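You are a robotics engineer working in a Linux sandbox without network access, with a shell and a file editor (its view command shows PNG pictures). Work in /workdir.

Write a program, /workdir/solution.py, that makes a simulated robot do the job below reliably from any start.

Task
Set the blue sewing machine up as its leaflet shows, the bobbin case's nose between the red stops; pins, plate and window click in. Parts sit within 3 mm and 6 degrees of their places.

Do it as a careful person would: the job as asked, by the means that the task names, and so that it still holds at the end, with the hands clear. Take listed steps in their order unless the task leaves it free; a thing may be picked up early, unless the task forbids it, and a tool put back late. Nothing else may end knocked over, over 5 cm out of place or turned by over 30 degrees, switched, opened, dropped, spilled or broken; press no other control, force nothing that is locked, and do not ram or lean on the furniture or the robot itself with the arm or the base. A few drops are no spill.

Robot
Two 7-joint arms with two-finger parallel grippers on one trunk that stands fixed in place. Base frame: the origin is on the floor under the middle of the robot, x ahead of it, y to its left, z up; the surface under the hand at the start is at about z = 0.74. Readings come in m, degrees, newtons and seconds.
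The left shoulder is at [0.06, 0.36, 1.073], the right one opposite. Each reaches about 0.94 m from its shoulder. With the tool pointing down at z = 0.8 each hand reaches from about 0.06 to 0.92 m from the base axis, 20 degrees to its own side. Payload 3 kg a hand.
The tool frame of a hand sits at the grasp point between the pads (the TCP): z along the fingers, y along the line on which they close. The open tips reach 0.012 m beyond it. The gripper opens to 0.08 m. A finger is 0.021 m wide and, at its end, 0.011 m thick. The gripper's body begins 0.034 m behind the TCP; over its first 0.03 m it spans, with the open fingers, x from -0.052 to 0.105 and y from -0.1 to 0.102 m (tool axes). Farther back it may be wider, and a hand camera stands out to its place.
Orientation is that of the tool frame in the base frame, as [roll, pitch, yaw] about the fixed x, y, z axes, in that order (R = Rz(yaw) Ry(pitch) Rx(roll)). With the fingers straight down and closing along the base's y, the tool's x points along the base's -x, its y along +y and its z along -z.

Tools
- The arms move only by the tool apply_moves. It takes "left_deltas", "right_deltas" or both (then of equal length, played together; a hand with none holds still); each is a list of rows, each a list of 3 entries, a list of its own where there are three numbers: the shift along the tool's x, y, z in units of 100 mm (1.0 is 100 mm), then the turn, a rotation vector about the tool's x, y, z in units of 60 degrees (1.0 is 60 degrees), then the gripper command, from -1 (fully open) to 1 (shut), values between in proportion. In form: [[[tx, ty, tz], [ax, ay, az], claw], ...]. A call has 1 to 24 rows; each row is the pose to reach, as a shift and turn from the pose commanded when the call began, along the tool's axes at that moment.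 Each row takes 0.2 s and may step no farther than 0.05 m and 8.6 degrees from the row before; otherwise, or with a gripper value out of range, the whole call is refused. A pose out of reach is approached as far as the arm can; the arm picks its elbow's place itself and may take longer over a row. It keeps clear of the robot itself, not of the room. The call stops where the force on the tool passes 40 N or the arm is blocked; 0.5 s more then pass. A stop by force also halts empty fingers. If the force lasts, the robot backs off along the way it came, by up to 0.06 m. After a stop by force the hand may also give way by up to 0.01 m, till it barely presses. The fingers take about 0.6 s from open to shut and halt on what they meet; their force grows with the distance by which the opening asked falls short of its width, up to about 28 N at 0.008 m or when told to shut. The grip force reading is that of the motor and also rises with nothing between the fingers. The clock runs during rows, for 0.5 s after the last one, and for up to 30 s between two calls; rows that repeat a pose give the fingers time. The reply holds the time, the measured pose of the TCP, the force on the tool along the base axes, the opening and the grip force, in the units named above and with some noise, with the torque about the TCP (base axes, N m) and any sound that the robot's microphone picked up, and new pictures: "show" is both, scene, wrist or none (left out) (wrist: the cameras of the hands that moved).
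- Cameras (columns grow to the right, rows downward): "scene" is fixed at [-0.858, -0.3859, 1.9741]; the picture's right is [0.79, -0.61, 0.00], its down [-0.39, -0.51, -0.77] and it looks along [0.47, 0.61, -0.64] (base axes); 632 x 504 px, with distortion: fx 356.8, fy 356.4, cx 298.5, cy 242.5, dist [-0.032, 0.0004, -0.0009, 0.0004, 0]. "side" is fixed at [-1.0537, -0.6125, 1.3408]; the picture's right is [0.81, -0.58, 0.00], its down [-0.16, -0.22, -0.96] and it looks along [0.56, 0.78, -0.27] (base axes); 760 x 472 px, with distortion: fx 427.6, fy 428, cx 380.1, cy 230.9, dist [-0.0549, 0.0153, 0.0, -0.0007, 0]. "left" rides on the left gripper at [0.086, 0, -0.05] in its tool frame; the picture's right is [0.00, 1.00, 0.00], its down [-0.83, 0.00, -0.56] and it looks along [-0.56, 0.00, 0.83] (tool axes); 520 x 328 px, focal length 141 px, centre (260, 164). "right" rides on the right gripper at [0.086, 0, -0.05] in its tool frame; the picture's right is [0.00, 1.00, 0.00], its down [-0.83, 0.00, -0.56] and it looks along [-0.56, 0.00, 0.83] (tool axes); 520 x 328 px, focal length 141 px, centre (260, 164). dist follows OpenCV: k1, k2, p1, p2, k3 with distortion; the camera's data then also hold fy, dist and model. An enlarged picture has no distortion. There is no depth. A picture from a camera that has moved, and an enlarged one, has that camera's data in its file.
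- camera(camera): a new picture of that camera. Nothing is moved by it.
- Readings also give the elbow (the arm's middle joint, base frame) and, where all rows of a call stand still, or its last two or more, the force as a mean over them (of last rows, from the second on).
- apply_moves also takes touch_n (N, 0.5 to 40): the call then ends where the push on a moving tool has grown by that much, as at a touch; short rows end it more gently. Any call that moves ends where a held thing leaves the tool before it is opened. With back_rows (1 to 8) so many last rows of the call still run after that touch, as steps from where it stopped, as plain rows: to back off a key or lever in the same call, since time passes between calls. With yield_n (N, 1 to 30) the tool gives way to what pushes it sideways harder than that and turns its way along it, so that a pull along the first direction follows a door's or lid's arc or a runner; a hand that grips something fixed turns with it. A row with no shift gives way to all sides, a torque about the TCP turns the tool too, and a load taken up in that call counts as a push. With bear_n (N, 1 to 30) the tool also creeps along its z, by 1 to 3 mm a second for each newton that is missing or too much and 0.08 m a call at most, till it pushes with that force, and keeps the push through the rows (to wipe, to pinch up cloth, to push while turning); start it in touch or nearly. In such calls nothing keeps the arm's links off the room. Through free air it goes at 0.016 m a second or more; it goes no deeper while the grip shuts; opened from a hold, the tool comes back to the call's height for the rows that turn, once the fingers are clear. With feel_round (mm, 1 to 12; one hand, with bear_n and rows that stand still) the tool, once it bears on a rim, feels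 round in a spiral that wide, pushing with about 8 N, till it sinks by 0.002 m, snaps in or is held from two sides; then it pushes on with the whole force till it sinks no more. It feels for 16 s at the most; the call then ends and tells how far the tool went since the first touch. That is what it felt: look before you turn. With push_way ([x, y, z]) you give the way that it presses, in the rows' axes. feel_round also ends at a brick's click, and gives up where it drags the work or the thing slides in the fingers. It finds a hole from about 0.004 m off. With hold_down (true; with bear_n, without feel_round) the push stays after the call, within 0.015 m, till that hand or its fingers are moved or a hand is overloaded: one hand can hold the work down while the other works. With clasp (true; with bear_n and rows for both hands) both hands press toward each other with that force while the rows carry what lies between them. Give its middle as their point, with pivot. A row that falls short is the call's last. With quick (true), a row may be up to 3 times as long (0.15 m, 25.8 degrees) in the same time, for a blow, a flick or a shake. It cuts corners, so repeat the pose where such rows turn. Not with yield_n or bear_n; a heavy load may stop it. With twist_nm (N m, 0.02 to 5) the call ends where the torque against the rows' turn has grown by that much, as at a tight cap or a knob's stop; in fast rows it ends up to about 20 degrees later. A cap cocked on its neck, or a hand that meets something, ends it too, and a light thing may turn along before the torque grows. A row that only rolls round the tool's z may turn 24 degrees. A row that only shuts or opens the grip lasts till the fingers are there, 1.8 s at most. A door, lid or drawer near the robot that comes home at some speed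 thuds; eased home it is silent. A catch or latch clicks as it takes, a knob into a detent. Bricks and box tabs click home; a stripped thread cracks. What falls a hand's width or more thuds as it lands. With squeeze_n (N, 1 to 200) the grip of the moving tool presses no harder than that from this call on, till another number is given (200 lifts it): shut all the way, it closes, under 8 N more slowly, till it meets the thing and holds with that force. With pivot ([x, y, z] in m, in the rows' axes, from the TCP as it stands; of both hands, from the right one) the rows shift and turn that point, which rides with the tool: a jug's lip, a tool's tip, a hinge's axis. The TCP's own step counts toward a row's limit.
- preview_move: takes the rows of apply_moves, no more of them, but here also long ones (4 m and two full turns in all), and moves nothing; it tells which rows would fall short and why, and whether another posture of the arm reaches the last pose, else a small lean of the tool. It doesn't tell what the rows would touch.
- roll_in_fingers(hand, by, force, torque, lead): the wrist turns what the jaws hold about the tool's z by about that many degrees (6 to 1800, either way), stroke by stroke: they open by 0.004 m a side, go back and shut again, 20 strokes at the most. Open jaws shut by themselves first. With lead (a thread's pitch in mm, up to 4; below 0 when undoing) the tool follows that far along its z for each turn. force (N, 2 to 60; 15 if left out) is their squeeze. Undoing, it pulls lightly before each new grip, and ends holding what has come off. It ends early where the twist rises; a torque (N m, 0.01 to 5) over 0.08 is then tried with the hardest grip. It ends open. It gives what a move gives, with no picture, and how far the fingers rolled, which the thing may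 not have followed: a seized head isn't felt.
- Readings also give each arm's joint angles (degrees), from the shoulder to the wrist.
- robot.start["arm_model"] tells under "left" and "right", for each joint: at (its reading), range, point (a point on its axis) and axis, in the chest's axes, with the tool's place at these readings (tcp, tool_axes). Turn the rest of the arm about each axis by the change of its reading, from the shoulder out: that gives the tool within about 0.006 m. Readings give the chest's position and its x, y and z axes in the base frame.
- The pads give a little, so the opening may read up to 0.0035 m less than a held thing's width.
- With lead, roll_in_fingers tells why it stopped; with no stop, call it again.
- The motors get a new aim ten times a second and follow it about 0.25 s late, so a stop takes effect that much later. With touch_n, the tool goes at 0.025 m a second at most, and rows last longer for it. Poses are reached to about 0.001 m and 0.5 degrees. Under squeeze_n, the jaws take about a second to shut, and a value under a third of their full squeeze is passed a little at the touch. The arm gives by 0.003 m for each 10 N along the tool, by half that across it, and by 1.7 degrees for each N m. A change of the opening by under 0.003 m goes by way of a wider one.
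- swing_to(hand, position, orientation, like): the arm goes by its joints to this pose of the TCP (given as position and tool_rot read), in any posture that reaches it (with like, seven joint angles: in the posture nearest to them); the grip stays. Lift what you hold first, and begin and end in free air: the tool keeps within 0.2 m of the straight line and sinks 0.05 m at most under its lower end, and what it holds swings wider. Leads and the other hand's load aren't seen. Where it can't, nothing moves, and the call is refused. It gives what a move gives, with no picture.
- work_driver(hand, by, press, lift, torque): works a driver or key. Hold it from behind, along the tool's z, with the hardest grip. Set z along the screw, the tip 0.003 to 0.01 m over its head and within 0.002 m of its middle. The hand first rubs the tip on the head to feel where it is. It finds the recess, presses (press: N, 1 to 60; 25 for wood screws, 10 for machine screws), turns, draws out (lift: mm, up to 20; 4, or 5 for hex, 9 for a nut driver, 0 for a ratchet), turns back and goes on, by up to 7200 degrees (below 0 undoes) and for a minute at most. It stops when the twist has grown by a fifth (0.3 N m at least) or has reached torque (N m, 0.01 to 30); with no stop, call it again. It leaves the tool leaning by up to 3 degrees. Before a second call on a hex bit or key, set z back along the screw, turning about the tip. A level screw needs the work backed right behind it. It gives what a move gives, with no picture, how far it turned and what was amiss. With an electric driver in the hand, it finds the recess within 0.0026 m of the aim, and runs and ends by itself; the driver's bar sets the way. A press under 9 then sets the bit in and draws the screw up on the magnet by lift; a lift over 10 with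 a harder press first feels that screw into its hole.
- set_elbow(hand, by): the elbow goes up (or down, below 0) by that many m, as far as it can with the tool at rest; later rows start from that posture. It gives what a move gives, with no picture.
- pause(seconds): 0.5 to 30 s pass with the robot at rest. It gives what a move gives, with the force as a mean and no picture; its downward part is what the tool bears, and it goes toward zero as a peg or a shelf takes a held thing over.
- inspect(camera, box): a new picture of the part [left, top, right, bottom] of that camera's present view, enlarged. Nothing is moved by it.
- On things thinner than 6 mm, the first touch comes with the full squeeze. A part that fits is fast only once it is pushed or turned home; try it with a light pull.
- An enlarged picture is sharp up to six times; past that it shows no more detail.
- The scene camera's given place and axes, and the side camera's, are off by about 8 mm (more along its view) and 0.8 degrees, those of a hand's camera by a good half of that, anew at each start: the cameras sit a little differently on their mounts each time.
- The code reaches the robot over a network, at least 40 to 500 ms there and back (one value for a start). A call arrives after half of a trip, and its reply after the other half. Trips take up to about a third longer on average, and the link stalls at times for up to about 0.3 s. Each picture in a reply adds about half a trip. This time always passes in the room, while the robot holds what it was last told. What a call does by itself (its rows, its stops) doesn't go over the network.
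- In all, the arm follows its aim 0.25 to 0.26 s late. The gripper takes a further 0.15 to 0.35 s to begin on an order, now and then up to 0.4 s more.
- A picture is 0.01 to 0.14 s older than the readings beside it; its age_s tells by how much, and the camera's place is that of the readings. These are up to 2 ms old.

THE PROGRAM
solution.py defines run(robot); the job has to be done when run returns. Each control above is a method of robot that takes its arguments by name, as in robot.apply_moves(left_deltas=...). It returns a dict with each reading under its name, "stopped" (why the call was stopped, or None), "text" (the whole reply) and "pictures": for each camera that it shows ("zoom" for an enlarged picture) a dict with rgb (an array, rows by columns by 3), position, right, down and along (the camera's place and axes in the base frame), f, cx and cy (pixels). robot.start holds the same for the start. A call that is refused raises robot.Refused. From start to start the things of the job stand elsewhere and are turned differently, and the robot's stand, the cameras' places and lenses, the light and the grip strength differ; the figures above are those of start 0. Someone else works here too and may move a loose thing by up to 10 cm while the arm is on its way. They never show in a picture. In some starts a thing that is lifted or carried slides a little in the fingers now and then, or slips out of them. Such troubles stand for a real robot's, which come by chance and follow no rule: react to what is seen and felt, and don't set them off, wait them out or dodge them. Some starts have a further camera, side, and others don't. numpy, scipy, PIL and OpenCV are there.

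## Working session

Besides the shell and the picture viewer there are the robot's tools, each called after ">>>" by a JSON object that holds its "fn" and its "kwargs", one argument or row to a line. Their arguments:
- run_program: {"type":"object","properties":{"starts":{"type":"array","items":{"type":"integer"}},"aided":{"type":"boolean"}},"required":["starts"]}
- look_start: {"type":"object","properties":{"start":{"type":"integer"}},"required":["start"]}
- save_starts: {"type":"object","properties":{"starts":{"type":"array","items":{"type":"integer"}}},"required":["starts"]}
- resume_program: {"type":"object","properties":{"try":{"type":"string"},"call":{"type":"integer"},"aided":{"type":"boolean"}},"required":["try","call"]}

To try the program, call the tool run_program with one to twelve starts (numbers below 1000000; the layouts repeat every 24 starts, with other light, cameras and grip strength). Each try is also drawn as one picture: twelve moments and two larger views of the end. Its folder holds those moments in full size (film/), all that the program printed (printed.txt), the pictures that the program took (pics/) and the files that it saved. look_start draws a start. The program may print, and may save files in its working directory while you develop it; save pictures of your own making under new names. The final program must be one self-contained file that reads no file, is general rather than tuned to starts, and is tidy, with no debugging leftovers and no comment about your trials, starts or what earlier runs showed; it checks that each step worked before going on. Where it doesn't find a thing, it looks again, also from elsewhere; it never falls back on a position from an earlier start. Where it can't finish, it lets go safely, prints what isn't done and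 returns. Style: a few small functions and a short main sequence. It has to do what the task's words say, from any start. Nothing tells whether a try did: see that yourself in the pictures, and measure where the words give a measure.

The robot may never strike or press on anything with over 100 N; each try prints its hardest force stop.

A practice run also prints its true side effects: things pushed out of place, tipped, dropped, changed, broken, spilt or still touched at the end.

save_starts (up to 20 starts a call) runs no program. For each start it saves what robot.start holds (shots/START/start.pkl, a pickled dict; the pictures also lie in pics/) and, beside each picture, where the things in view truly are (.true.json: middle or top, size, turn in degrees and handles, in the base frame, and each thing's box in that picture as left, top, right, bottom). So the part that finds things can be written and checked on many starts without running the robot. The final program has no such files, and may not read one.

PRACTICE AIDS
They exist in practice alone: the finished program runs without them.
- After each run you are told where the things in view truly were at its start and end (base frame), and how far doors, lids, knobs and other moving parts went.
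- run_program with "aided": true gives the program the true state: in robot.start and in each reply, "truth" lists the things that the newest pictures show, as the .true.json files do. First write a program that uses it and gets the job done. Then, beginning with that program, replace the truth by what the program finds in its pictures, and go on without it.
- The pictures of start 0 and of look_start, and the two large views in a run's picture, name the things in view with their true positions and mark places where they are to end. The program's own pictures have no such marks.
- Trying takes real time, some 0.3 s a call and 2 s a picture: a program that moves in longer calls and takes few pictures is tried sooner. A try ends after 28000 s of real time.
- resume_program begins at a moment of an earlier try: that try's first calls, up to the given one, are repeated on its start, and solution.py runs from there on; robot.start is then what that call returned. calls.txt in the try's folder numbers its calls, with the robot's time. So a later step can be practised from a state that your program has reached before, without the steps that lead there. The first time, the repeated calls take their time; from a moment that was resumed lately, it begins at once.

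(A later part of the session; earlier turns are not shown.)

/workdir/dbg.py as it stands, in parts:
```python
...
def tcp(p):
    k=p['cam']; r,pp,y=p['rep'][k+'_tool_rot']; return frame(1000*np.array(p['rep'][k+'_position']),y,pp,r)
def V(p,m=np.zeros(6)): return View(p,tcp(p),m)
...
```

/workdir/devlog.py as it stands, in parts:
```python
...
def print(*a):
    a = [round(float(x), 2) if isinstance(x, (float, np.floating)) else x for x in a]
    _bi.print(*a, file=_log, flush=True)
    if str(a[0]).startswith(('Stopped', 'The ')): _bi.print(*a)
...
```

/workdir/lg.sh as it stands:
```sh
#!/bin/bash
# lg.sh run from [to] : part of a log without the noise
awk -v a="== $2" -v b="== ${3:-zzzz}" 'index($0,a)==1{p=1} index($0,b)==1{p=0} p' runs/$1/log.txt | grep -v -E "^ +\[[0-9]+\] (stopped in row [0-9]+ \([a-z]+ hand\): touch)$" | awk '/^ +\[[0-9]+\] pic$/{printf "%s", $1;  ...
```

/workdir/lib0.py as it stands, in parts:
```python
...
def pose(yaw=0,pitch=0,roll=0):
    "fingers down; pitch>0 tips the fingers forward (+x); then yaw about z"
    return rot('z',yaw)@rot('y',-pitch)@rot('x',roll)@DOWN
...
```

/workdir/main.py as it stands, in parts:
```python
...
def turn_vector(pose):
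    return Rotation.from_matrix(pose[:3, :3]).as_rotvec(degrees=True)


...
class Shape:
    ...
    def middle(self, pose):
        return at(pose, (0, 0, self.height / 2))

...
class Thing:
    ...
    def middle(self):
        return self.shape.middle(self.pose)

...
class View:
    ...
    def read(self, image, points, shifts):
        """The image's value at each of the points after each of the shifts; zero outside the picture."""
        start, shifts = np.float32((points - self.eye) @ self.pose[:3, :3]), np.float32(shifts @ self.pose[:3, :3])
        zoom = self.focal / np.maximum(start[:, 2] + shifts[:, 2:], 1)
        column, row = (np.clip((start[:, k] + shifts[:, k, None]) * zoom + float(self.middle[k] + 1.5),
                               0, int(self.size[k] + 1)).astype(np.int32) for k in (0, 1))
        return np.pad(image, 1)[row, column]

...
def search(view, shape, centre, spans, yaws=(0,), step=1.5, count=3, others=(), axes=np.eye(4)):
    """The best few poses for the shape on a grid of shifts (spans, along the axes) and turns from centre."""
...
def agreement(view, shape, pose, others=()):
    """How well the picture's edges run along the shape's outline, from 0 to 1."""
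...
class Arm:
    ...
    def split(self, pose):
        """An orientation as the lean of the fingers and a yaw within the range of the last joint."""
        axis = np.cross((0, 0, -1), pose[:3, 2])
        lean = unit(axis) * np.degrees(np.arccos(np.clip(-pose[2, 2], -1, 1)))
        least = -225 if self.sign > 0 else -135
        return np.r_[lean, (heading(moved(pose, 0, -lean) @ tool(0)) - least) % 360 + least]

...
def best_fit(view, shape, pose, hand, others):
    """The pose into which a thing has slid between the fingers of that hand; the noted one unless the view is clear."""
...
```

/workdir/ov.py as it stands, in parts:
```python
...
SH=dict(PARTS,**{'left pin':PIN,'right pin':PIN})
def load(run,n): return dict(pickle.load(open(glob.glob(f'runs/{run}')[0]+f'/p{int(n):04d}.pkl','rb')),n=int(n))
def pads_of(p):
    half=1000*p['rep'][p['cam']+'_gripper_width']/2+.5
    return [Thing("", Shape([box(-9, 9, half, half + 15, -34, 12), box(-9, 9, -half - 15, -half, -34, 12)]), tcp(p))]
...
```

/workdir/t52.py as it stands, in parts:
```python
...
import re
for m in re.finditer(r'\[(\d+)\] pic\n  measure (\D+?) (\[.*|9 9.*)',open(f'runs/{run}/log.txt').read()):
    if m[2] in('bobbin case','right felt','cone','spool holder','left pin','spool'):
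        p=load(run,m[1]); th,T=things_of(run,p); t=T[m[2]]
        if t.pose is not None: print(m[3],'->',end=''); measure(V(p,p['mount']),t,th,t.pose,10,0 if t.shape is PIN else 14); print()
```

```bash
cd /workdir; ./sm.sh 047 | cut -c1-420
```

```text
-- 047_start28
hook       58 m(0.6,0.3,0;0;0.89) h(0.1>0.1;0,0,0) L(-0.9,-0.2,14.9) L(-2.6,0.3,8.3) L(0.7,0.1,8.4) P(6.7) P(6.5) P(7.1) !!the hook is not home. m(9,9,9;9;0.62) s0.63[ -7. 107. 24.] m(9,9,9;9;0.62) sspot hook s0.72[ 1. 84. 24.] m(9,9,9;9;0.62) sspot hook sspot hook sspot hook sspot hook sspot hook sspot hook sspot hook sspot hook sspot hook sspot hook sspot hook sspot hook !!neither hand can get at the hook. m(9,9,9;
bbin case 264 m(0.5,0.8,0;-0.5;0.88) h(0.4>0.8;2.1,-2,-0.4) PUT m(-2.4,2.4,0;0.5;0.91) h(0.4>0.4;0,0,0) L(-0.7,-0.8,1.9) L(0.1,0.5,2.5) P(0.1) m(0.1,-0.3,0;-0.5;0.7) 
nd bobbin 311 m(0.6,1,0;0;0.88) h(0.4>0.4;0,0,0) L(-0.1,0.1,7.9) L(4.3,0.7,4.4) L(0.1,0,5.4) P(0) 
plate     340 m(-0.2,0.6,0;-0;0.97) h(0.4>0.4;0,0,0) L(-0.7,-0.8,7.2) L(-0.3,-0.5,7.7) SNAP P(-0.5) 
window    364 m(0.1,0.4,0;0.5;0.93) h(0.3>0.3;0,0,0) L(0,0.4,1.8) SNAP P(0.2) 
ttachment 386 m(0.1,0.1,0;-0.2;0.73) h(0.6>0.6;0,0,0) L(0.5,0.4,8.7) L(-1.4,0.5,4.1) P(0) 
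push      414 m(0.2,0.4,0;0;0.96) h(0.6>0.9;0.2,0.7,0.1) PUT m(-1,0.8,0;-0;0.95) h(0.9>0.9;0,0,0) m(-0.2,0.3,0;0;0.87) m(-2.5,-2.3,0;0;0.85) h(0.9>0.9;0,0,0) PUT 
right pin 463 m(0.2,0.8,0;0;0.82) h(0.6>0.7;-0.2,-0.3,0.5) h(0.6>0.6;0,0,0) L(0.3,-0.2,14.2) SNAP L(0.3,-0,0.7) 
left pin  501 m(-0.4,0,0;0;0.81) h(0.7>0.7;0,0,0) THUD !!the left pin slipped out of the fingers. s4.]L 0.48[-51. 162. 22.]L m(-0.3,-1,0;-0;0.64) m(-3.4,0.3,0;-0.1;0.58) h(0>0.3;-3.8,2.4,-3.2) L(-0.1,-0.1,16.2) L(2.8,-1,15.3) L(7,1.8,13.7) L(10,8,12.2) !!the left pin does not go in. h(0.2>0.2;0,0,0) PUT s22.]L 0.51[-139. 248. 4.]L m(1,-0,0;-0;0.83) !!neither hand can get at the left pin. s4.]L 0.60[-53. 163. 22.]L m(
end       609 
-- 047_start60
hook       62 m(0.8,2.1,0;0;0.91) h(0.2>0.2;0,0,0) L(-1.5,-1.1,10.3) L(-0,0.2,10.3) P(0) 
bbin case  89 m(1.4,1.6,0;-0.5;0.95) !!the left hand has no clear way to [752.  37. 786.]. s0.91[ 47. 233. 6.] m(0.1,1.7,0;-0.5;0.94) m(-0,0.1,0;1;0.86) h(0.2>0.2;0,0,0) PUT m(0.1,-0.2,0;-5;0.94) h(0.5>0.5;0,0,0) L(0.3,-0.3,3.9) P(1.9) P(0.1) m(-0.8,1.2,0;3;0.68) 
nd bobbin 148 m(-1,1.4,0;0;0.87) h(0.3>0.3;0,0,0) L(0.1,-0.2,8.2) L(-2.5,-1.3,4.2) L(0.5,0.2,4.2) P(-0.1) 
plate     177 m(0.7,2,0;-0.2;0.95) h(0.3>0.3;0,0,0) L(1.2,-0.4,4.5) L(0.1,0.7,4.7) SNAP P(-0.3) 
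window    204 m(-1.8,1,0;1;0.89) h(0.1>0.1;0,0,0) L(-0.5,-0.1,1.3) SNAP P(0) 
ttachment 229 m(2.6,0.3,0;-0.6;0.73) h(0.1>0.5;2.4,-1.3,-0.8) L(0.1,-0.3,10.3) L(2.2,-0.8,5.1) P(-0.1) 
push      255 m(1.1,1.1,0;0;0.94) h(0.4>0.4;0,0,0) PUT m(0.7,-1.1,0;0;0.94) h(0.8>0.8;0,0,0) FORCE !!the right hand was stopped: stopped in row 19 (right hand):  FORCE h(0.8>0.8;0,0,0) PUT s48.] 0.64[-66. 207. 48.] m(0.7,1.2,0;0;0.95) sspot spool s28.] 0.63[180. 127. 14.]L m(9,9,9;9;0.62) m(9,9,9;9;0.62) s14.]L 0.48[138. 95. 14.]L m(9,9,9;9;0.62) sspot spool sspot spool sspot spool sspot spool sspot spool sspot spool
end       385 
-- 047_start62
hook       57 m(-0.1,-0.1,0;-0;0.75) h(0.1>0.1;0,0,0) L(-1.4,-0.6,13.7) L(-2,-1.1,8.1) L(0.5,0.1,9.3) P(6.4) P(6.9) P(7.2) !!the hook is not home. m(9,9,9;9;0.62) s0.61[ -8. 107. 24.] m(9,9,9;9;0.62) s0.43[ -3. 107. 24.] s24.] 0.71[-2. 94. 24.] m(9,9,9;9;0.62) sspot hook sspot hook shook 0.56[145. 238. 6.] m(9,9,9;9;0.62) sspot hook sspot hook sspot hook sspot hook sspot hook sspot hook sspot hook sspot hook sspot ho
bbin case 406 m(-1.2,-0,0;-0;0.92) h(0.5>0.6;0,0,0) L(-0.1,-0.6,9.5) L(-3.1,-0.7,3) P(-0.3) m(-0.6,-0.6,0;1.5;0.69) 
nd bobbin 434 m(-0.8,-0.2,0;0;0.85) h(0.4>0.4;0,0,0) L(-0.4,0.5,7.9) L(2,1.8,4.4) L(-0.6,-1,4.4) P(0) 
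plate     462 m(0,0.2,0;-0;0.97) h(0.7>0.7;0,0,0) L(0.2,-0.1,5.3) SNAP P(-0.6) 
window    487 m(-0.4,0.2,0;0;0.91) h(0.2>0.2;0,0,0) L(0.4,-0.4,1.9) SNAP P(0.3) 
ttachment 510 m(0.2,0.3,0;-0.1;0.73) h(0.6>0.6;0,0,0) L(0.6,-0.2,6.2) P(0.1) 
push      537 
right pin 537 m(-1.7,1.1,0;-0;0.8) h(0.5>0.5;0,0,0) h(0.7>0.7;0,0,0) L(-0.3,0.9,17.9) L(0.5,-0.6,4.2) SNAP P(0.8) 
left pin  579 m(-1.1,1,0;-0;0.8) h(0.5>0.5;0,0,0) h(0.6>0.6;0,0,0) L(0.2,-0.4,16.7) SNAP L(0.1,-0.3,0.8) 
left felt 619 m(0.1,0.2,0;0;0.93) h(0.8>0.8;0,0,0) PUT m(1,0.4,0;0;0.99) h(0.4>0.8;-0.2,1.2,-0.1) L(-0.8,-0.4,33.6) m(0.2,0.2,0;0;0.88) 
ight felt 662 m(-1.1,-0,0;0;0.93) h(0.7>0.8;-0.2,-0.6,0.1) L(0.1,1.1,34.2) L(0.1,0.1,34.3) m(0.5,-0.4,0;0;0.93) 
spool     686 m(-0.3,0.4,0;0;0.97) h(0.7>0.7;0,0,0) PUT m(-0.3,-0.2,0;-0;0.99) h(0.9>0.9;0,0,0) L(0.6,0.6,-0.1) m(0.3,0.8,0;0;0.87) 
cone      730 m(-0.6,0.3,0;0;0.97) h(0.7>0.7;0,0,0) PUT m(-0.6,-0.5,0;-0;0.96) h(0.7>1;-0.5,-0.2,0.2) L(-0.2,-0.2,0.1) m(-0.9,-0.4,0;0;0.96) 
re bobbin 772 m(0.6,0.4,0;0;0.84) !!the right hand has no clear way to [677. 251. 787.]. s0.57[ 30. 600. 10.]L m(-0.4,0.4,0;0;0.81) m(0.5,0.3,0;0;0.82) !!the right hand has no clear way to [677. 252. 787.]. s0.57[ 41. 600. 10.]L m(-0.7,0.5,0;0;0.8) m(0.9,-0.1,0;0;0.79) !!the right hand has no clear way to [677. 252. 787.]. s0.56[ 61. 599. 10.]L m(-0.6,0,0;0;0.83) m(1,0.1,0;0;0.84) !!the right hand has no clear way to
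end       838 
-- 047_start66
hook       60 m(0.7,0.3,0;0;0.92) h(0.1>0.1;0,0,0) L(-1,0.2,9.8) P(0.1) 
bbin case  85 m(-0.8,0.2,0;-1;0.87) h(0.2>0.8;4.4,-4.1,-0.1) PUT m(-3.9,1.6,0;-0;0.91) h(0.1>0.1;0,0,0) L(-0.1,0,2.6) P(0) m(-0.1,-0.3,0;-1.5;0.71) 
nd bobbin 131 m(-0.1,0.6,0;0;0.86) h(0.4>0.4;0,0,0) L(0.3,-0.2,3.7) P(-0.1) 
plate     156 m(0.2,-0.2,0;0;0.95) h(0.1>0.1;0,0,0) L(0.3,0.7,5) SNAP P(-0.6) 
window    182 m(0.7,0.2,0;0.5;0.9) h(0.2>0.2;0,0,0) L(-0.3,-0.3,1.9) SNAP P(0) 
ttachment 207 m(0.5,-0.8,0;0.7;0.74) h(0.6>0.6;0,0,0) L(-0.6,-0.2,10.4) L(-2.3,-1.8,4) P(-0.1) 
push      235 m(-0.5,-0.3,0;0;0.97) h(0.9>0.9;0,0,0) m(-0,-1,0;0;0.77) m(0,-0.5,0;0;0.88) m(-2.5,-1.3,0;0;0.83) m(0.2,-1.1,0;0;0.69) h(0.9>0.9;0,0,0) PUT 
right pin 280 m(0.5,0.7,0;-0;0.77) h(0.5>0.7;0.1,-1.3,0.8) h(0.5>0.7;3.5,-2.1,-0.5) L(-0.1,0.9,17.9) L(2.4,-2.2,4.5) SNAP P(-0) 
left pin  324 m(-0.4,0,0;-0;0.87) h(0.6>0.6;0,0,0) h(0.6>0.6;0,0,0) L(0.4,-0.5,14) SNAP L(0.3,-0.4,1.2) 
left felt 364 m(0.5,-0.2,0;0;0.93) h(0.6>0.7;0.5,0,0.2) L(-0.2,-0.2,35.1) m(-0.5,-0.1,0;-0;0.9) 
ight felt 388 m(0.3,0.1,0;0;0.92) h(0.4>0.7;0.7,-0.1,0.3) L(0.5,-1.1,35.4) L(0.6,-0.5,35.9) m(0.2,-0.2,0;-0;0.89) 
spool     413 m(0.4,-0.2,0;-0;0.93) h(0.4>0.8;0.3,0.8,1) PUT m(-2.1,0.3,0;-0;0.99) h(0.9>0.9;0,0,0) L(0.1,0.8,1.2) m(-0.3,0.5,0;-0;0.86) 
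cone      453 m(1.6,1.4,0;0;0.95) h(0.9>0.9;0,0,0) L(-0.3,-0.3,0.1) m(-0.6,-0,0;-0;0.97) 
re bobbin 476 m(-0.4,-0.1,0;0;0.89) !!the right hand has no clear way to [601. 321. 787.]. s0.88[ 38. 557. 10.]L m(-0.1,0.9,0;0;0.84) !!neither hand can get at the bare bobbin. s0.91[ 46. 556. 10.]L m(1.2,0.4,0;-0;0.91) !!neither hand can get at the bare bobbin. s0.96[ 28. 557. 10.]L m(16.1,0.1,0;-0;0.89) !!neither hand can get at the bare bobbin. s0.92[ 30. 550. 18.]L m(-3.1,0.5,0;0;0.91) !!neither hand can get at t
end       521 
```

```bash
cd /workdir && ./lg.sh 047_start28 hook "bobbin case" | grep -v "^spot hook$" | cut -c1-200 | head -70
```

```text
== hook: call 58, clock 63, cpu 19
  left way (330, 27, (0, 0, 0)) 12.0 (0, 27, (0, 0, 0)) 12
[61]  measure hook [0.56 0.33 0.  ] 0.0 0.89
  width 39.6
[70]  held 39.6 agree 0.08 0.08 shift 0 [0. 0. 0.] [0. 0. 0.]
  lowered [-0.86 -0.21 14.9 ]
   [77] the left tool went since the first touch: [-0.0016, 0.0009, -0.0068] / stopped in row 3 (left hand): it sank and bears again, or is held from two sides
  lowered [-2.56  0.29  8.3 ]
  lowered [0.74 0.09 8.4 ]
  pressed [-0.03 -0.14  6.74] 0 [-0.01  0.    0.  ]
  pressed [-0.73 -0.04  6.54] 0 [0.   0.02 0.01]
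  pressed [ 0.07 -0.84  7.14] 0 [ 0.06  0.   -0.02]
Trying again: the hook is not home.
[100]  measure hook 9 9 9 9 0.62
[103]spot hook 0.78[ -3. 103.  24.] 0.64[  0. 109.  24.] 0.63[ -7. 107.  24.]
[106]  measure hook 9 9 9 9 0.62
[109]spot hook
[114]spot hook 0.75[-3. 88. 24.] 0.74[ 3. 88. 24.] 0.72[ 1. 84. 24.]
[119]  measure hook 9 9 9 9 0.62
[124]spot hook
[129]spot hook
[132]spot hook
[135]spot hook
[140]spot hook
[145]spot hook
[150]spot hook
[155]spot hook
[160]spot hook
[163]spot hook
[168]spot hook
[173]spot hook
Trying again: neither hand can get at the hook.
[178]  measure hook 9 9 9 9 0.62
[181]spot hook 0.76[ -3. 103.  24.] 0.74[ -2. 109.  24.] 0.61[ -7. 107.  24.]
[184]  measure hook 9 9 9 9 0.62
[187]spot hook
[192]spot hook 0.73[-3. 88. 24.] 0.73[ 3. 89. 24.] 0.69[ 1. 83. 24.]
[197]  measure hook 9 9 9 9 0.62
[202]spot hook
[207]spot hook
[210]spot hook
[213]spot hook
[218]spot hook
[223]spot hook
[228]spot hook
[233]spot hook
[238]spot hook
[241]spot hook
[246]spot hook
[251]spot hook
  pressed [ 0.07 -0.64  7.24] 0 [0.   0.01 0.  ]
  pressed [-0.33 -0.04  7.24] 0 [-0.01  0.    0.  ]
  pressed [-0.63 -0.24  0.14] 0 [-0.04 -0.01 -0.02]
```

```bash
cd /workdir && ./lg.sh 047_start62 hook "bobbin case" | grep -v "spot hook$" | cut -c1-200 | head -70
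```

```text
== hook: call 57, clock 49, cpu 19
  left way (240, 27, (0, 0, 0)) 5.0 (0, 27, (0, 0, 0)) 12
[60]  measure hook [-0.14 -0.06  0.  ] -0.0 0.75
  width 40.0
[70]  held 40.0 agree 0.1 0.1 shift 0 [0. 0. 0.] [ 0. -0.  0.]
  lowered [-1.38 -0.6  13.7 ]
   [77] the left tool went since the first touch: [-0.0005, -0.0002, -0.0077] / stopped in row 3 (left hand): it sank and bears again, or is held from two sides
  lowered [-1.98 -1.1   8.1 ]
  lowered [0.52 0.1  9.3 ]
  pressed [-0.53 -1.5   6.44] 0 [-0.03  0.03  0.  ]
  pressed [-0.03 -0.6   6.94] 0 [-0.02 -0.01  0.01]
  pressed [ 0.37 -0.9   7.24] 0 [-0.01 -0.06 -0.05]
Trying again: the hook is not home.
[101]  measure hook 9 9 9 9 0.62
[104]spot hook 0.76[ -3. 104.  24.] 0.74[ -3. 110.  24.] 0.61[ -8. 107.  24.]
[107]  measure hook 9 9 9 9 0.62
[110]spot hook 0.47[  2. 111.  24.] 0.43[ -3. 107.  24.]
[113]spot hook 0.82[ 5. 95. 24.] 0.74[ 3. 89. 24.] 0.71[-2. 94. 24.]
[116]  measure hook 9 9 9 9 0.62
[125]spot hook 0.56[145. 238.   6.]
[128]  measure hook 9 9 9 9 0.62
Trying again: neither hand can get at the hook.
[174]  measure hook 9 9 9 9 0.62
[177]spot hook 0.77[ -4. 110.  24.] 0.77[ -3. 103.  24.] 0.44[ 3. 99. 24.]
[180]  measure hook 9 9 9 9 0.62
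[186]spot hook 0.77[ 5. 95. 24.] 0.72[-2. 95. 24.] 0.67[ 3. 90. 24.]
[189]  measure hook 9 9 9 9 0.62
  pressed [ 0.67 -0.5   7.44] 0 [0.04 0.01 0.07]
  pressed [0.37 0.1  7.44] 0 [ 0.02  0.01 -0.02]
  pressed [-0.43 -0.5   7.24] 0 [ 0.02 -0.01 -0.08]
Trying again: the hook is not home.
[259]  measure hook 9 9 9 9 0.62
[262]spot hook 0.77[ -6. 109.  24.] 0.75[ -6. 102.  24.] 0.64[ -9. 107.  24.]
[265]  measure hook 9 9 9 9 0.62
[268]spot hook 0.45[  0. 103.  24.] 0.43[  1. 110.  24.]
[271]spot hook 0.76[ 3. 95. 24.] 0.72[-3. 94. 24.] 0.62[-2. 89. 24.]
[274]  measure hook 9 9 9 9 0.62
[283]spot hook 0.65[151. 246.   6.] 0.45[149. 241.   6.]
[286]  measure hook 9 9 9 9 0.62
Trying again: neither hand can get at the hook.
[332]  measure hook 9 9 9 9 0.62
[335]spot hook 0.82[ -5. 109.  24.] 0.80[ -5. 103.  24.] 0.62[ -9. 107.  24.]
[338]  measure hook 9 9 9 9 0.62
[341]spot hook 0.42[  1. 110.  24.]
[344]spot hook 0.77[ 3. 95. 24.] 0.67[ 1. 89. 24.] 0.57[ -3. 100.  24.]
[347]  measure hook 9 9 9 9 0.62
[374]spot hook 0.40[169. 390.   6.]
  pressed [-0.13 -0.3   7.44] 0 [ 0.   -0.03 -0.06]
  pressed [-1.03 -0.3  -0.06] 0 [-0.01  0.06  0.  ]
```

```bash
cd /workdir && python3 ov.py 047_28:70:hook 047_28:100:hook 047_28:106:hook 047_28:119:hook 047_62:70:hook 047_62:101:hook 047_62:107:hook 047_62:259:hook
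```

```text
(no output)
```

View /workdir/v/a.png

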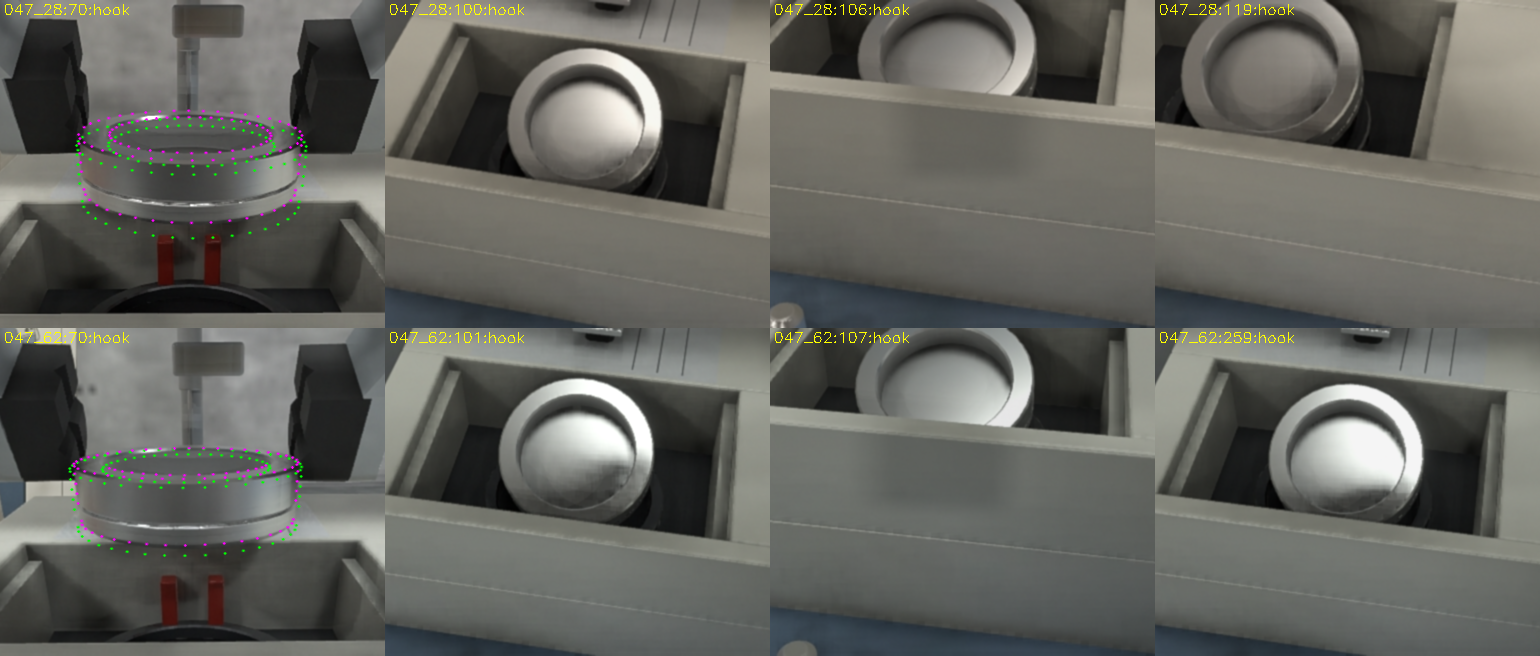

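```bash
cd /workdir && cat > t54.py <<'EOF'
from ov import *
import re,sys
name=sys.argv[1]; sh=SH[name]
for d in sorted(glob.glob('runs/04[0-9]_*')):
    t=open(d+'/log.txt').read()
    m=re.search(r'== '+name+r':.*?(?=\n== |\Z)',t,re.S)
    if not m: continue
    part=m[0]
    h=re.search(r'\[(\d+)\] pic\n  held (\S+) agree[^\n]*\n((?:(?!\] pic).)*?lowered.*?)(?=\] pic|\Z)',part,re.S)
    if not h: continue
    try: p=load(d[5:],h[1])
    except Exception: continue
    v=V(p,p['mount']); pose=p['things'][name]; o=pads_of(p)
    if pose is None: continue
    b=best_fit(v,sh,pose,tcp(p),o)
    way=re.findall(r'way \((\d+), (\d+)',part[:h.start()])
    L=' '.join('%s(%s)'%(k[0],','.join('%.1f'%float(x) for x in s.split())) for k,s in re.findall(r'(lowered|pressed) \[(.*?)\]',h[3]))
    print(d[5:].replace('start',''),way[-1:],h[2],'%.2f>%.2f'%(agreement(v,sh,pose,o),agreement(v,sh,b,o)),(sh.middle(b)-sh.middle(pose)).round(1),(pose[:3,:3]@turn_vector(inv(pose)@b)).round(1),L[:110])
EOF
python3 t54.py hook
```

```text
040_32 [('0', '27')] 41.0 0.27>0.47 [0.6 0.1 0.1] [-0.   1.1  0. ] l(-3.0,1.1,9.5) l(0.6,0.9,10.1) p(-0.1,0.3,0.1)
040_33 [('300', '27')] 40.3 0.34>0.46 [1.1 0.1 0. ] [-0.   1.8 -0. ] l(-3.2,-0.4,9.4) l(1.4,-0.0,10.1) p(-0.3,-0.9,0.2)
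040_35 [('45', '27')] 41.0 0.28>0.45 [0.3 0.8 0. ] [0.  1.4 0. ] l(-0.6,-0.1,10.1) p(0.4,-0.2,0.1)
040_37 [('255', '27')] 39.7 0.22>0.48 [ 1.4 -0.3  0.1] [-0.   1.4  0. ] l(-0.0,0.9,9.8) p(0.2,-0.4,0.1)
040_38 [('285', '27')] 40.6 0.28>0.46 [ 0.1 -0.7  0.1] [-0.   1.7 -0. ] l(-1.4,0.0,9.8) l(0.1,-0.6,11.2) p(-0.0,0.6,0.2)
040_47 [('240', '27')] 40.4 0.08>0.46 [ 0.5 -0.4  1.1] [-0.   0.5  0. ] l(-2.6,0.8,8.5) l(0.3,-0.1,8.6) p(0.2,-1.0,0.0)
044_21 [('30', '27')] 41.2 0.28>0.55 [ 0.7 -0.1  0.1] [-0.   1.5 -0. ] l(-0.9,-0.5,10.0) p(-0.0,-0.3,0.0)
044_6 [('300', '27')] 40.5 0.18>0.45 [-0.8  0.2  0.9] [ 0.   0.5 -0. ] l(-1.2,0.1,10.3) l(-0.2,-0.6,11.2) p(-0.0,-0.3,0.0)
045_54 [('300', '27')] 40.6 0.10>0.53 [0.4 0.4 0.7] [0.  1.6 0. ] l(-0.8,1.4,7.5) l(-0.3,-0.3,8.1) p(0.1,0.1,0.0)
045_62 [('240', '27')] 40.8 0.16>0.52 [0.3 0.2 0.7] [ 0.   1.4 -0. ] l(-0.3,-0.0,9.1) p(-0.4,-0.2,0.1)
046_54 [('300', '27')] 40.4 0.27>0.46 [ 1.3  0.6 -0.1] [ 0.   1.4 -0. ] l(-1.0,0.2,8.7) p(0.3,-0.4,0.2)
046_62 [('240', '27')] 39.6 0.21>0.49 [ 3.8  0.2 -0.5] [ 0.   1.2 -0. ] l(-1.1,-0.6,9.5) p(0.1,0.3,-0.1)
047_28 [('330', '27')] 39.6 0.08>0.45 [3.7 0.2 1.1] [0.  0.2 0. ] l(-0.9,-0.2,14.9) l(-2.6,0.3,8.3) l(0.7,0.1,8.4) p(-0.0,-0.1,6.7) p(-0.7,-0.0,6.5) p(0.1,-0.8,7.1)
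047_60 [('0', '27')] 40.5 0.17>0.17 [0. 0. 0.] [ 0. -0.  0.] l(-1.5,-1.1,10.3) l(-0.0,0.2,10.3) p(0.3,-0.4,0.0)
047_62 [('240', '27')] 40.0 0.10>0.53 [3.6 0.  0.2] [-0.   1.2  0. ] l(-1.4,-0.6,13.7) l(-2.0,-1.1,8.1) l(0.5,0.1,9.3) p(-0.5,-1.5,6.4) p(-0.0,-0.6,6.9) p(0.4,-0.9,7.2)
047_66 [('0', '27')] 39.6 0.09>0.41 [1.6 0.3 1.2] [-0.   1.7  0. ] l(-1.0,0.2,9.8) p(1.2,-0.4,0.1)
```

```bash
cd /workdir && for n in "bobbin case" "wound bobbin" plate window; do echo "== $n"; python3 t54.py "$n" | cut -c1-170; done; python3 ov.py 047_66:95:case 047_28:274:case 2>&1 | tail -1;  ./lg.sh 047_start66 "bobbin case" "wound"
```

```text
== bobbin case
040_32 [('0', '27')] 29.3 0.38>0.73 [2.8 0.1 0. ] [-0.   1.1 -0. ] l(-1.5,0.7,2.9) l(-0.5,-0.5,4.9) p(-0.5,0.1,0.0)
040_33 [('0', '27')] 28.9 0.68>0.68 [0. 0. 0.] [ 0. -0. -0.] l(-0.4,0.5,3.5) p(1.7,-0.4,-0.1)
040_35 [('0', '27')] 28.3 0.50>0.50 [0. 0. 0.] [ 0.  0. -0.] l(-0.4,0.1,3.1) p(-0.0,-0.2,0.0)
040_37 [('0', '27')] 28.8 0.38>0.76 [ 2.1 -0.3  0. ] [-0.  1.  0.] l(0.4,0.2,5.1) p(-0.8,-0.8,0.2)
040_38 [('0', '27')] 29.0 0.50>0.72 [ 2.6 -0.7 -0.3] [0.  1.2 0. ] l(-0.6,-0.2,3.0) p(0.5,-0.4,-0.2)
040_47 [('0', '27')] 28.9 0.12>0.75 [ 1.9 -0.4  0.8] [-0.   1.3  0. ] l(0.0,0.7,3.4) p(0.8,0.6,1.8) p(0.1,0.0,0.0)
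044_6 [('0', '27')] 28.6 0.33>0.68 [0.5 0.1 0.9] [-0.   0.8 -0. ] l(-1.2,-0.4,3.1) l(0.8,-0.4,4.1) p(-0.2,-0.4,0.0)
045_54 [('0', '27')] 28.7 0.45>0.69 [1.8 0.4 0.3] [-0.   0.7  0. ] l(0.3,-0.2,4.5) p(-1.0,-0.4,-0.2)
045_62 [('0', '27')] 29.1 0.45>0.78 [1.7 0.2 0.2] [ 0.   0.6 -0. ] l(-0.1,0.9,3.0) p(0.8,-0.4,-0.2)
046_54 [('0', '27')] 28.9 0.64>0.75 [ 2.1  0.4 -0.3] [ 0.   0.3 -0. ] l(-0.5,0.1,3.6) p(0.2,-0.0,0.0)
046_62 [('0', '27')] 29.4 0.59>0.70 [ 2.1  0.1 -0.8] [ 0.   1.1 -0. ] l(0.3,-0.3,3.4) p(-0.0,-0.4,0.0)
047_28 [('0', '27')] 29.1 0.36>0.70 [2.2 0.1 0.4] [0.  0.4 0. ] l(-0.7,-0.8,1.9) l(0.1,0.5,2.5) p(-0.0,0.1,0.1)
047_60 [('0', '27')] 28.6 0.46>0.46 [0. 0. 0.] [-0. -0.  0.] l(0.3,-0.3,3.9) p(-1.0,-0.7,1.9) p(-0.0,-0.1,0.1)
047_62 [('0', '27')] 28.9 0.54>0.76 [ 2.1  0.1 -0.2] [ 0.   0.5 -0. ] l(-0.1,-0.6,9.5) l(-3.1,-0.7,3.0) p(0.2,0.2,-0.3)
047_66 [('0', '27')] 28.7 0.12>0.73 [2.3 0.3 0.9] [ 0.   0.7 -0. ] l(-0.1,0.0,2.6) p(0.1,-1.4,0.0)
== wound bobbin
040_32 [('270', '27')] 18.2 0.38>0.37 [-0.7 -0.8 -0.4] [-0.   3.8 -0. ] l(0.3,-0.9,7.8) l(-9.8,2.2,4.3) p(0.1,-0.9,1.9) p(0.1,0.1,0.1)
040_33 [('255', '27')] 19.1 0.17>0.77 [-0.7  1.3 -0.4] [0.  6.9 0. ] l(0.0,-0.1,6.9) p(0.8,-0.9,4.5) p(1.3,-0.1,4.0) p(0.6,-0.1,3.2)
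040_35 [('0', '27')] 19.3 0.32>0.32 [0. 0. 0.] [ 0.  0. -0.] l(0.6,-0.2,4.8) p(0.4,-0.0,0.0)
040_37 [('225', '27')] 17.9 0.40>0.43 [ 0.1  0.6 -0.1] [ 0. -1.  0.] l(0.3,0.8,4.4) p(-0.2,-0.2,0.0)
040_38 [('0', '27')] 18.8 0.32>0.79 [ 5.9 -1.2 -2.8] [0.  8.8 0. ] l(2.0,-0.9,8.0) l(-1.7,-0.0,3.8) l(-0.6,-0.4,4.9) p(0.2,-0.8,0.1)
040_47 [('0', '27')] 18.3 0.42>0.42 [0. 0. 0.] [-0.  0. -0.] l(-0.5,0.2,8.3) l(3.1,0.9,4.1) l(0.2,0.3,3.8) p(-0.5,-0.9,-0.2)
044_21 [('0', '27')] 18.7 0.29>0.62 [ 5.   0.5 -2.7] [-0.   8.5 -0. ] l(0.1,0.1,3.7) p(0.7,-0.5,-2.9) p(-0.0,-0.8,-3.2) p(-0.3,-0.3,-3.0)
045_54 [('15', '27')] 17.4 -0.06>0.54 [-3.8  1.5 -5.1] [-0.   2.1  0. ] l(0.5,0.7,5.2) p(1.7,-0.1,-0.1)
045_62 [('0', '27')] 19.3 0.32>0.73 [ 5.7  1.5 -2.3] [-0.1  8.5  0. ] l(0.2,0.1,4.8) p(1.1,-0.2,-0.5)
046_54 [('0', '27')] 18.3 0.27>0.78 [ 5.8 -1.9 -3. ] [-0.   9.2 -0. ] l(-1.0,-0.2,7.9) l(3.8,1.1,3.8) l(-0.6,0.3,4.2) p(-0.1,-0.1,0.1)
046_62 [('0', '27')] 19.3 0.35>0.35 [0. 0. 0.] [-0.  0. -0.] l(0.2,-1.0,5.5) l(-0.1,0.2,6.3) p(-0.2,0.1,-0.4)
047_28 [('15', '27')] 19.1 0.44>0.58 [-0.4 -0.3 -0.5] [ 0.   4.1 -0. ] l(-0.1,0.1,7.9) l(4.3,0.7,4.4) l(0.1,0.0,5.4) p(0.3,-0.3,0.0)
047_60 [('0', '27')] 18.8 0.30>0.70 [ 3.2 -0.9 -2.9] [-0.  11.5 -0. ] l(0.1,-0.2,8.2) l(-2.5,-1.3,4.2) l(0.5,0.2,4.2) p(0.6,-1.4,-0.1)
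047_62 [('0', '27')] 19.1 0.40>0.65 [ 6.1  0.3 -2.6] [ 0.   9.8 -0. ] l(-0.4,0.5,7.9) l(2.0,1.8,4.4) l(-0.6,-1.0,4.4) p(-0.7,-0.1,0.0)
047_66 [('60', '27')] 18.4 0.38>0.74 [ 6.1  0.4 -2.4] [ 0.  11.8 -0.1] l(0.3,-0.2,3.7) p(0.5,0.1,-0.1)
== plate
040_32 [('0', '27')] 22.2 0.20>0.40 [ 1.8  0.7 -2.4] [-0.  1. -0.] l(-0.2,-0.7,6.0) p(0.2,-1.4,4.5) p(1.1,0.4,-0.3)
040_35 [('0', '27')] 25.6 0.19>0.31 [-1.1  1.  -0.5] [0.  0.8 0. ] l(-0.4,-0.3,5.0) p(0.8,0.2,-0.4)
040_37 [('180', '27')] 25.9 0.63>0.74 [0.7 0.  0.3] [-0.   0.2  0. ] l(0.7,-0.1,5.0) p(1.1,0.8,-0.6)
040_38 [('180', '27')] 22.4 0.32>0.58 [-0.6  1.   0.7] [-0.  -0.1  0. ] l(-1.6,0.6,4.6) l(-0.8,0.3,5.4) p(-1.2,0.6,-0.6)
040_47 [('0', '27')] 22.4 0.21>0.69 [ 0.6 -1.8  0.6] [0.  0.2 0. ] l(0.0,-0.7,4.7) p(0.2,-1.4,-0.6)
044_21 [('180', '27')] 26.2 0.72>0.72 [0. 0. 0.] [ 0. -0. -0.] l(-0.2,-0.3,4.5) p(-0.0,-0.5,-0.8)
045_54 [('180', '27')] 25.8 0.25>0.43 [ 6.4 -0.5 -2.3] [ 0.  1. -0.] l(-0.0,-0.6,6.4) p(0.2,-0.7,4.7) p(0.5,0.3,0.6) p(0.9,-0.3,0.5)
045_62 [('180', '27')] 22.3 0.42>0.42 [0. 0. 0.] [-0.  0.  0.] l(-0.1,-0.5,5.1) p(-0.4,-0.3,-0.5)
046_54 [('180', '27')] 22.5 0.04>0.38 [-2.9  0.5 -4. ] [-0.  -0.9 -0. ] l(0.2,-0.4,6.7) p(-0.3,0.6,1.0) p(-0.4,0.1,-0.6)
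046_62 [('0', '27')] 26.0 0.52>0.70 [ 0.9 -0.1 -0.5] [ 0.  -0.1  0. ] l(-0.2,0.1,4.5) p(-0.2,0.2,-0.6)
047_28 [('0', '27')] 22.6 0.43>0.53 [-0.6 -0.8 -0.6] [-0.  1. -0.] l(-0.7,-0.8,7.2) l(-0.3,-0.5,7.7) p(0.1,-0.4,-0.5)
047_60 [('0', '27')] 25.5 0.33>0.54 [-1.   2.5  0.5] [-0.   0.3 -0. ] l(1.2,-0.4,4.5) l(0.1,0.7,4.7) p(0.1,0.1,-0.3)
047_62 [('0', '27')] 25.8 0.67>0.67 [0. 0. 0.] [ 0. -0.  0.] l(0.2,-0.1,5.3) p(0.9,-0.6,-0.6)
047_66 [('180', '27')] 25.9 0.14>0.69 [0.5 0.6 1. ] [ 0.   0.3 -0. ] l(0.3,0.7,5.0) p(-0.3,-0.6,-0.6)
== window
040_32 [('0', '27')] 21.1 0.44>0.58 [0.5 0.2 0.4] [-0.  -0.8 -0. ] l(0.4,0.2,1.8) p(0.3,0.1,0.3)
040_35 [('180', '27')] 20.6 0.38>0.38 [0. 0. 0.] [-0.  0. -0.] l(-0.1,-0.4,1.1) p(-0.5,-0.0,0.3)
040_37 [('180', '27')] 20.8 0.16>0.55 [ 3.8 -0.5 -0.3] [ 0.  -1.7 -0. ] l(0.3,0.2,1.7) p(-0.0,1.0,0.1)
040_38 [('0', '27')] 21.1 0.39>0.39 [0. 0. 0.] [ 0. -0.  0.] l(0.1,-0.5,1.2) p(0.0,-0.9,-0.1)
040_47 [('180', '27')] 21.1 0.12>0.62 [ 1.4 -0.4  1.2] [-0.  -1.4 -0. ] l(-0.0,0.6,1.9) p(1.0,-0.2,0.0)
044_21 [('0', '27')] 20.7 0.19>0.56 [ 2.  -0.1  0.2] [ 0.  -0.5  0. ] l(0.2,0.0,1.7) p(-0.2,-0.2,-0.1)
045_62 [('180', '27')] 21.1 0.11>0.61 [2.7 0.2 0.8] [-0.  -0.3  0. ] l(-0.2,-0.1,1.7) p(-0.3,-0.1,-0.1)
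046_54 [('180', '27')] 20.9 0.35>0.56 [0.9 0.4 0.4] [-0.  -1.3  0. ] l(0.1,-0.1,1.9) p(0.1,-0.4,0.1)
046_62 [('180', '27')] 21.1 0.48>0.48 [0. 0. 0.] [ 0.  0. -0.] l(0.6,-0.7,1.2) p(0.6,-0.9,-0.1)
047_28 [('180', '27')] 21.0 0.29>0.60 [0.6 0.1 1. ] [-0.  -2.4 -0. ] l(0.0,0.4,1.8) p(0.4,0.3,0.2)
047_60 [('0', '27')] 20.8 0.15>0.52 [ 3.5  2.6 -0.6] [-0.  -0.9 -0. ] l(-0.5,-0.1,1.3) p(-0.4,0.5,0.0)
047_62 [('180', '27')] 20.8 0.19>0.53 [ 0.5 -0.   0.7] [-0.  -0.8  0. ] l(0.4,-0.4,1.9) p(0.1,-0.5,0.3)
047_66 [('180', '27')] 20.9 0.16>0.49 [-0.7  0.4  0.3] [-0.  -3.3 -0. ] l(-0.3,-0.3,1.9) p(0.8,0.7,0.0)
FileNotFoundError: [Errno 2] No such file or directory: 'runs/047_start66/p0095.pkl'
== bobbin case: call 85, clock 110, cpu 20
  left way (-45, 15, (0, 0, 0)) 11.4 (-45, 15, (0, 0, 0)) 10.1
[89]  measure bobbin case [-0.83  0.22  0.  ] -1.0 0.87
  width 28.7
[99]  held 28.7 agree 0.24 0.77 shift 0 [ 4.42 -4.06 -0.06] [ -0.43  -0.54 -13.  ]
  put down [-0.82 -0.07 -0.14]
  left way (0, 27, (0, 0, 0)) 3.5 (0, 27, (0, 0, 0)) 12
[106]  measure bobbin case [-3.86  1.59  0.  ] -0.0 0.91
  width 28.7
[115]  held 28.7 agree 0.12 0.12 shift 0 [0. 0. 0.] [ 0.  -0.   0.5]
  lowered [-0.09  0.03  2.6 ]
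  pressed [ 0.09 -1.41  0.04] 0 [0.04 0.04 0.02]
[131]  measure bobbin case [-0.07 -0.33  0.  ] -1.5 0.71
```

```bash
cd /workdir && W=260 ./lg.sh 047_start62 "bare bobbin" | head -24;  W=260 ./lg.sh 047_start66 "bare bobbin" | head -24
```

```text
== bare bobbin: call 772, clock 1246, cpu 219
  right way (225, -45, (0, 0, 0)) 6.4 (270, -45, (0, 0, 0)) 10.8
[775]  measure bare bobbin [0.57 0.4  0.  ] 0.0 0.84
Trying again: the right hand has no clear way to [677. 251. 787.].
[780]spot bare bobbin 0.79[-28. 504.   6.] 0.57[ 71. 598.  10.]L 0.57[ 30. 600.  10.]L
[783]  measure bare bobbin [-0.39  0.39  0.  ] 0.0 0.81
  right way (225, -45, (0, 0, 0)) 6.4 (270, -45, (0, 0, 0)) 10.8
[788]  measure bare bobbin [0.47 0.29 0.  ] 0.0 0.82
Trying again: the right hand has no clear way to [677. 252. 787.].
[793]spot bare bobbin 0.70[-28. 504.   6.] 0.59[ 32. 599.  10.]L 0.57[ 41. 600.  10.]L
[796]  measure bare bobbin [-0.74  0.54  0.  ] 0.0 0.8
  right way (225, -45, (0, 0, 0)) 6.4 (270, -45, (0, 0, 0)) 10.8
[801]  measure bare bobbin [ 0.92 -0.07  0.  ] 0.0 0.79
Trying again: the right hand has no clear way to [677. 252. 787.].
[806]spot bare bobbin 0.69[-28. 504.   6.] 0.60[ 68. 598.  10.]L 0.56[ 61. 599.  10.]L
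[809]  measure bare bobbin [-0.62  0.03  0.  ] 0.0 0.83
  right way (225, -45, (0, 0, 0)) 6.4 (270, -45, (0, 0, 0)) 10.8
[814]  measure bare bobbin [0.99 0.14 0.  ] 0.0 0.84
Trying again: the right hand has no clear way to [677. 251. 787.].
[820]spot bare bobbin 0.77[-28. 504.   6.] 0.58[ 72. 598.  10.]L 0.57[ 65. 599.  10.]L
[823]  measure bare bobbin [-0.38  0.26  0.  ] 0.0 0.82
  right way (225, -45, (0, 0, 0)) 6.4 (270, -45, (0, 0, 0)) 10.8
[828]  measure bare bobbin [0.84 0.17 0.  ] 0.0 0.81
Trying again: the right hand has no clear way to [677. 252. 787.].
== bare bobbin: call 476, clock 945, cpu 160
  right way (225, -45, (0, 0, 0)) 6.1 (270, -45, (0, 0, 0)) 10.8
[479]  measure bare bobbin [-0.39 -0.08  0.  ] 0.0 0.89
Trying again: the right hand has no clear way to [601. 321. 787.].
[484]spot bare bobbin 0.89[ 20. 558.  10.]L 0.88[ 34. 557.  10.]L 0.88[ 38. 557.  10.]L
[487]  measure bare bobbin [-0.14  0.87  0.  ] 0.0 0.84
Trying again: neither hand can get at the bare bobbin.
[492]spot bare bobbin 0.97[ 15. 558.  10.]L 0.94[ 27. 558.  10.]L 0.91[ 46. 556.  10.]L
[495]  measure bare bobbin [1.18 0.43 0.  ] -0.0 0.91
Trying again: neither hand can get at the bare bobbin.
[500]spot bare bobbin 0.98[ 17. 558.  10.]L 0.98[ 44. 556.  10.]L 0.96[ 28. 557.  10.]L
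[503]  measure bare bobbin [16.06  0.12  0.  ] -0.0 0.89
Trying again: neither hand can get at the bare bobbin.
[508]spot bare bobbin 0.96[ 20. 558.  10.]L 0.93[ 41. 557.  10.]L 0.92[ 30. 550.  18.]L
[511]  measure bare bobbin [-3.08  0.54  0.  ] 0.0 0.91
Trying again: neither hand can get at the bare bobbin.
[516]spot bare bobbin 0.98[ 14. 558.  10.]L 0.97[ 26. 557.  10.]L 0.96[ 16. 550.  23.]L
[519]  measure bare bobbin [12.86 -0.26  0.  ] 0.0 0.98
Stopped: the bare bobbin could not be fitted. Not fitted: bare bobbin, spool holder.
== end: call 521, clock 1025, cpu 193
```

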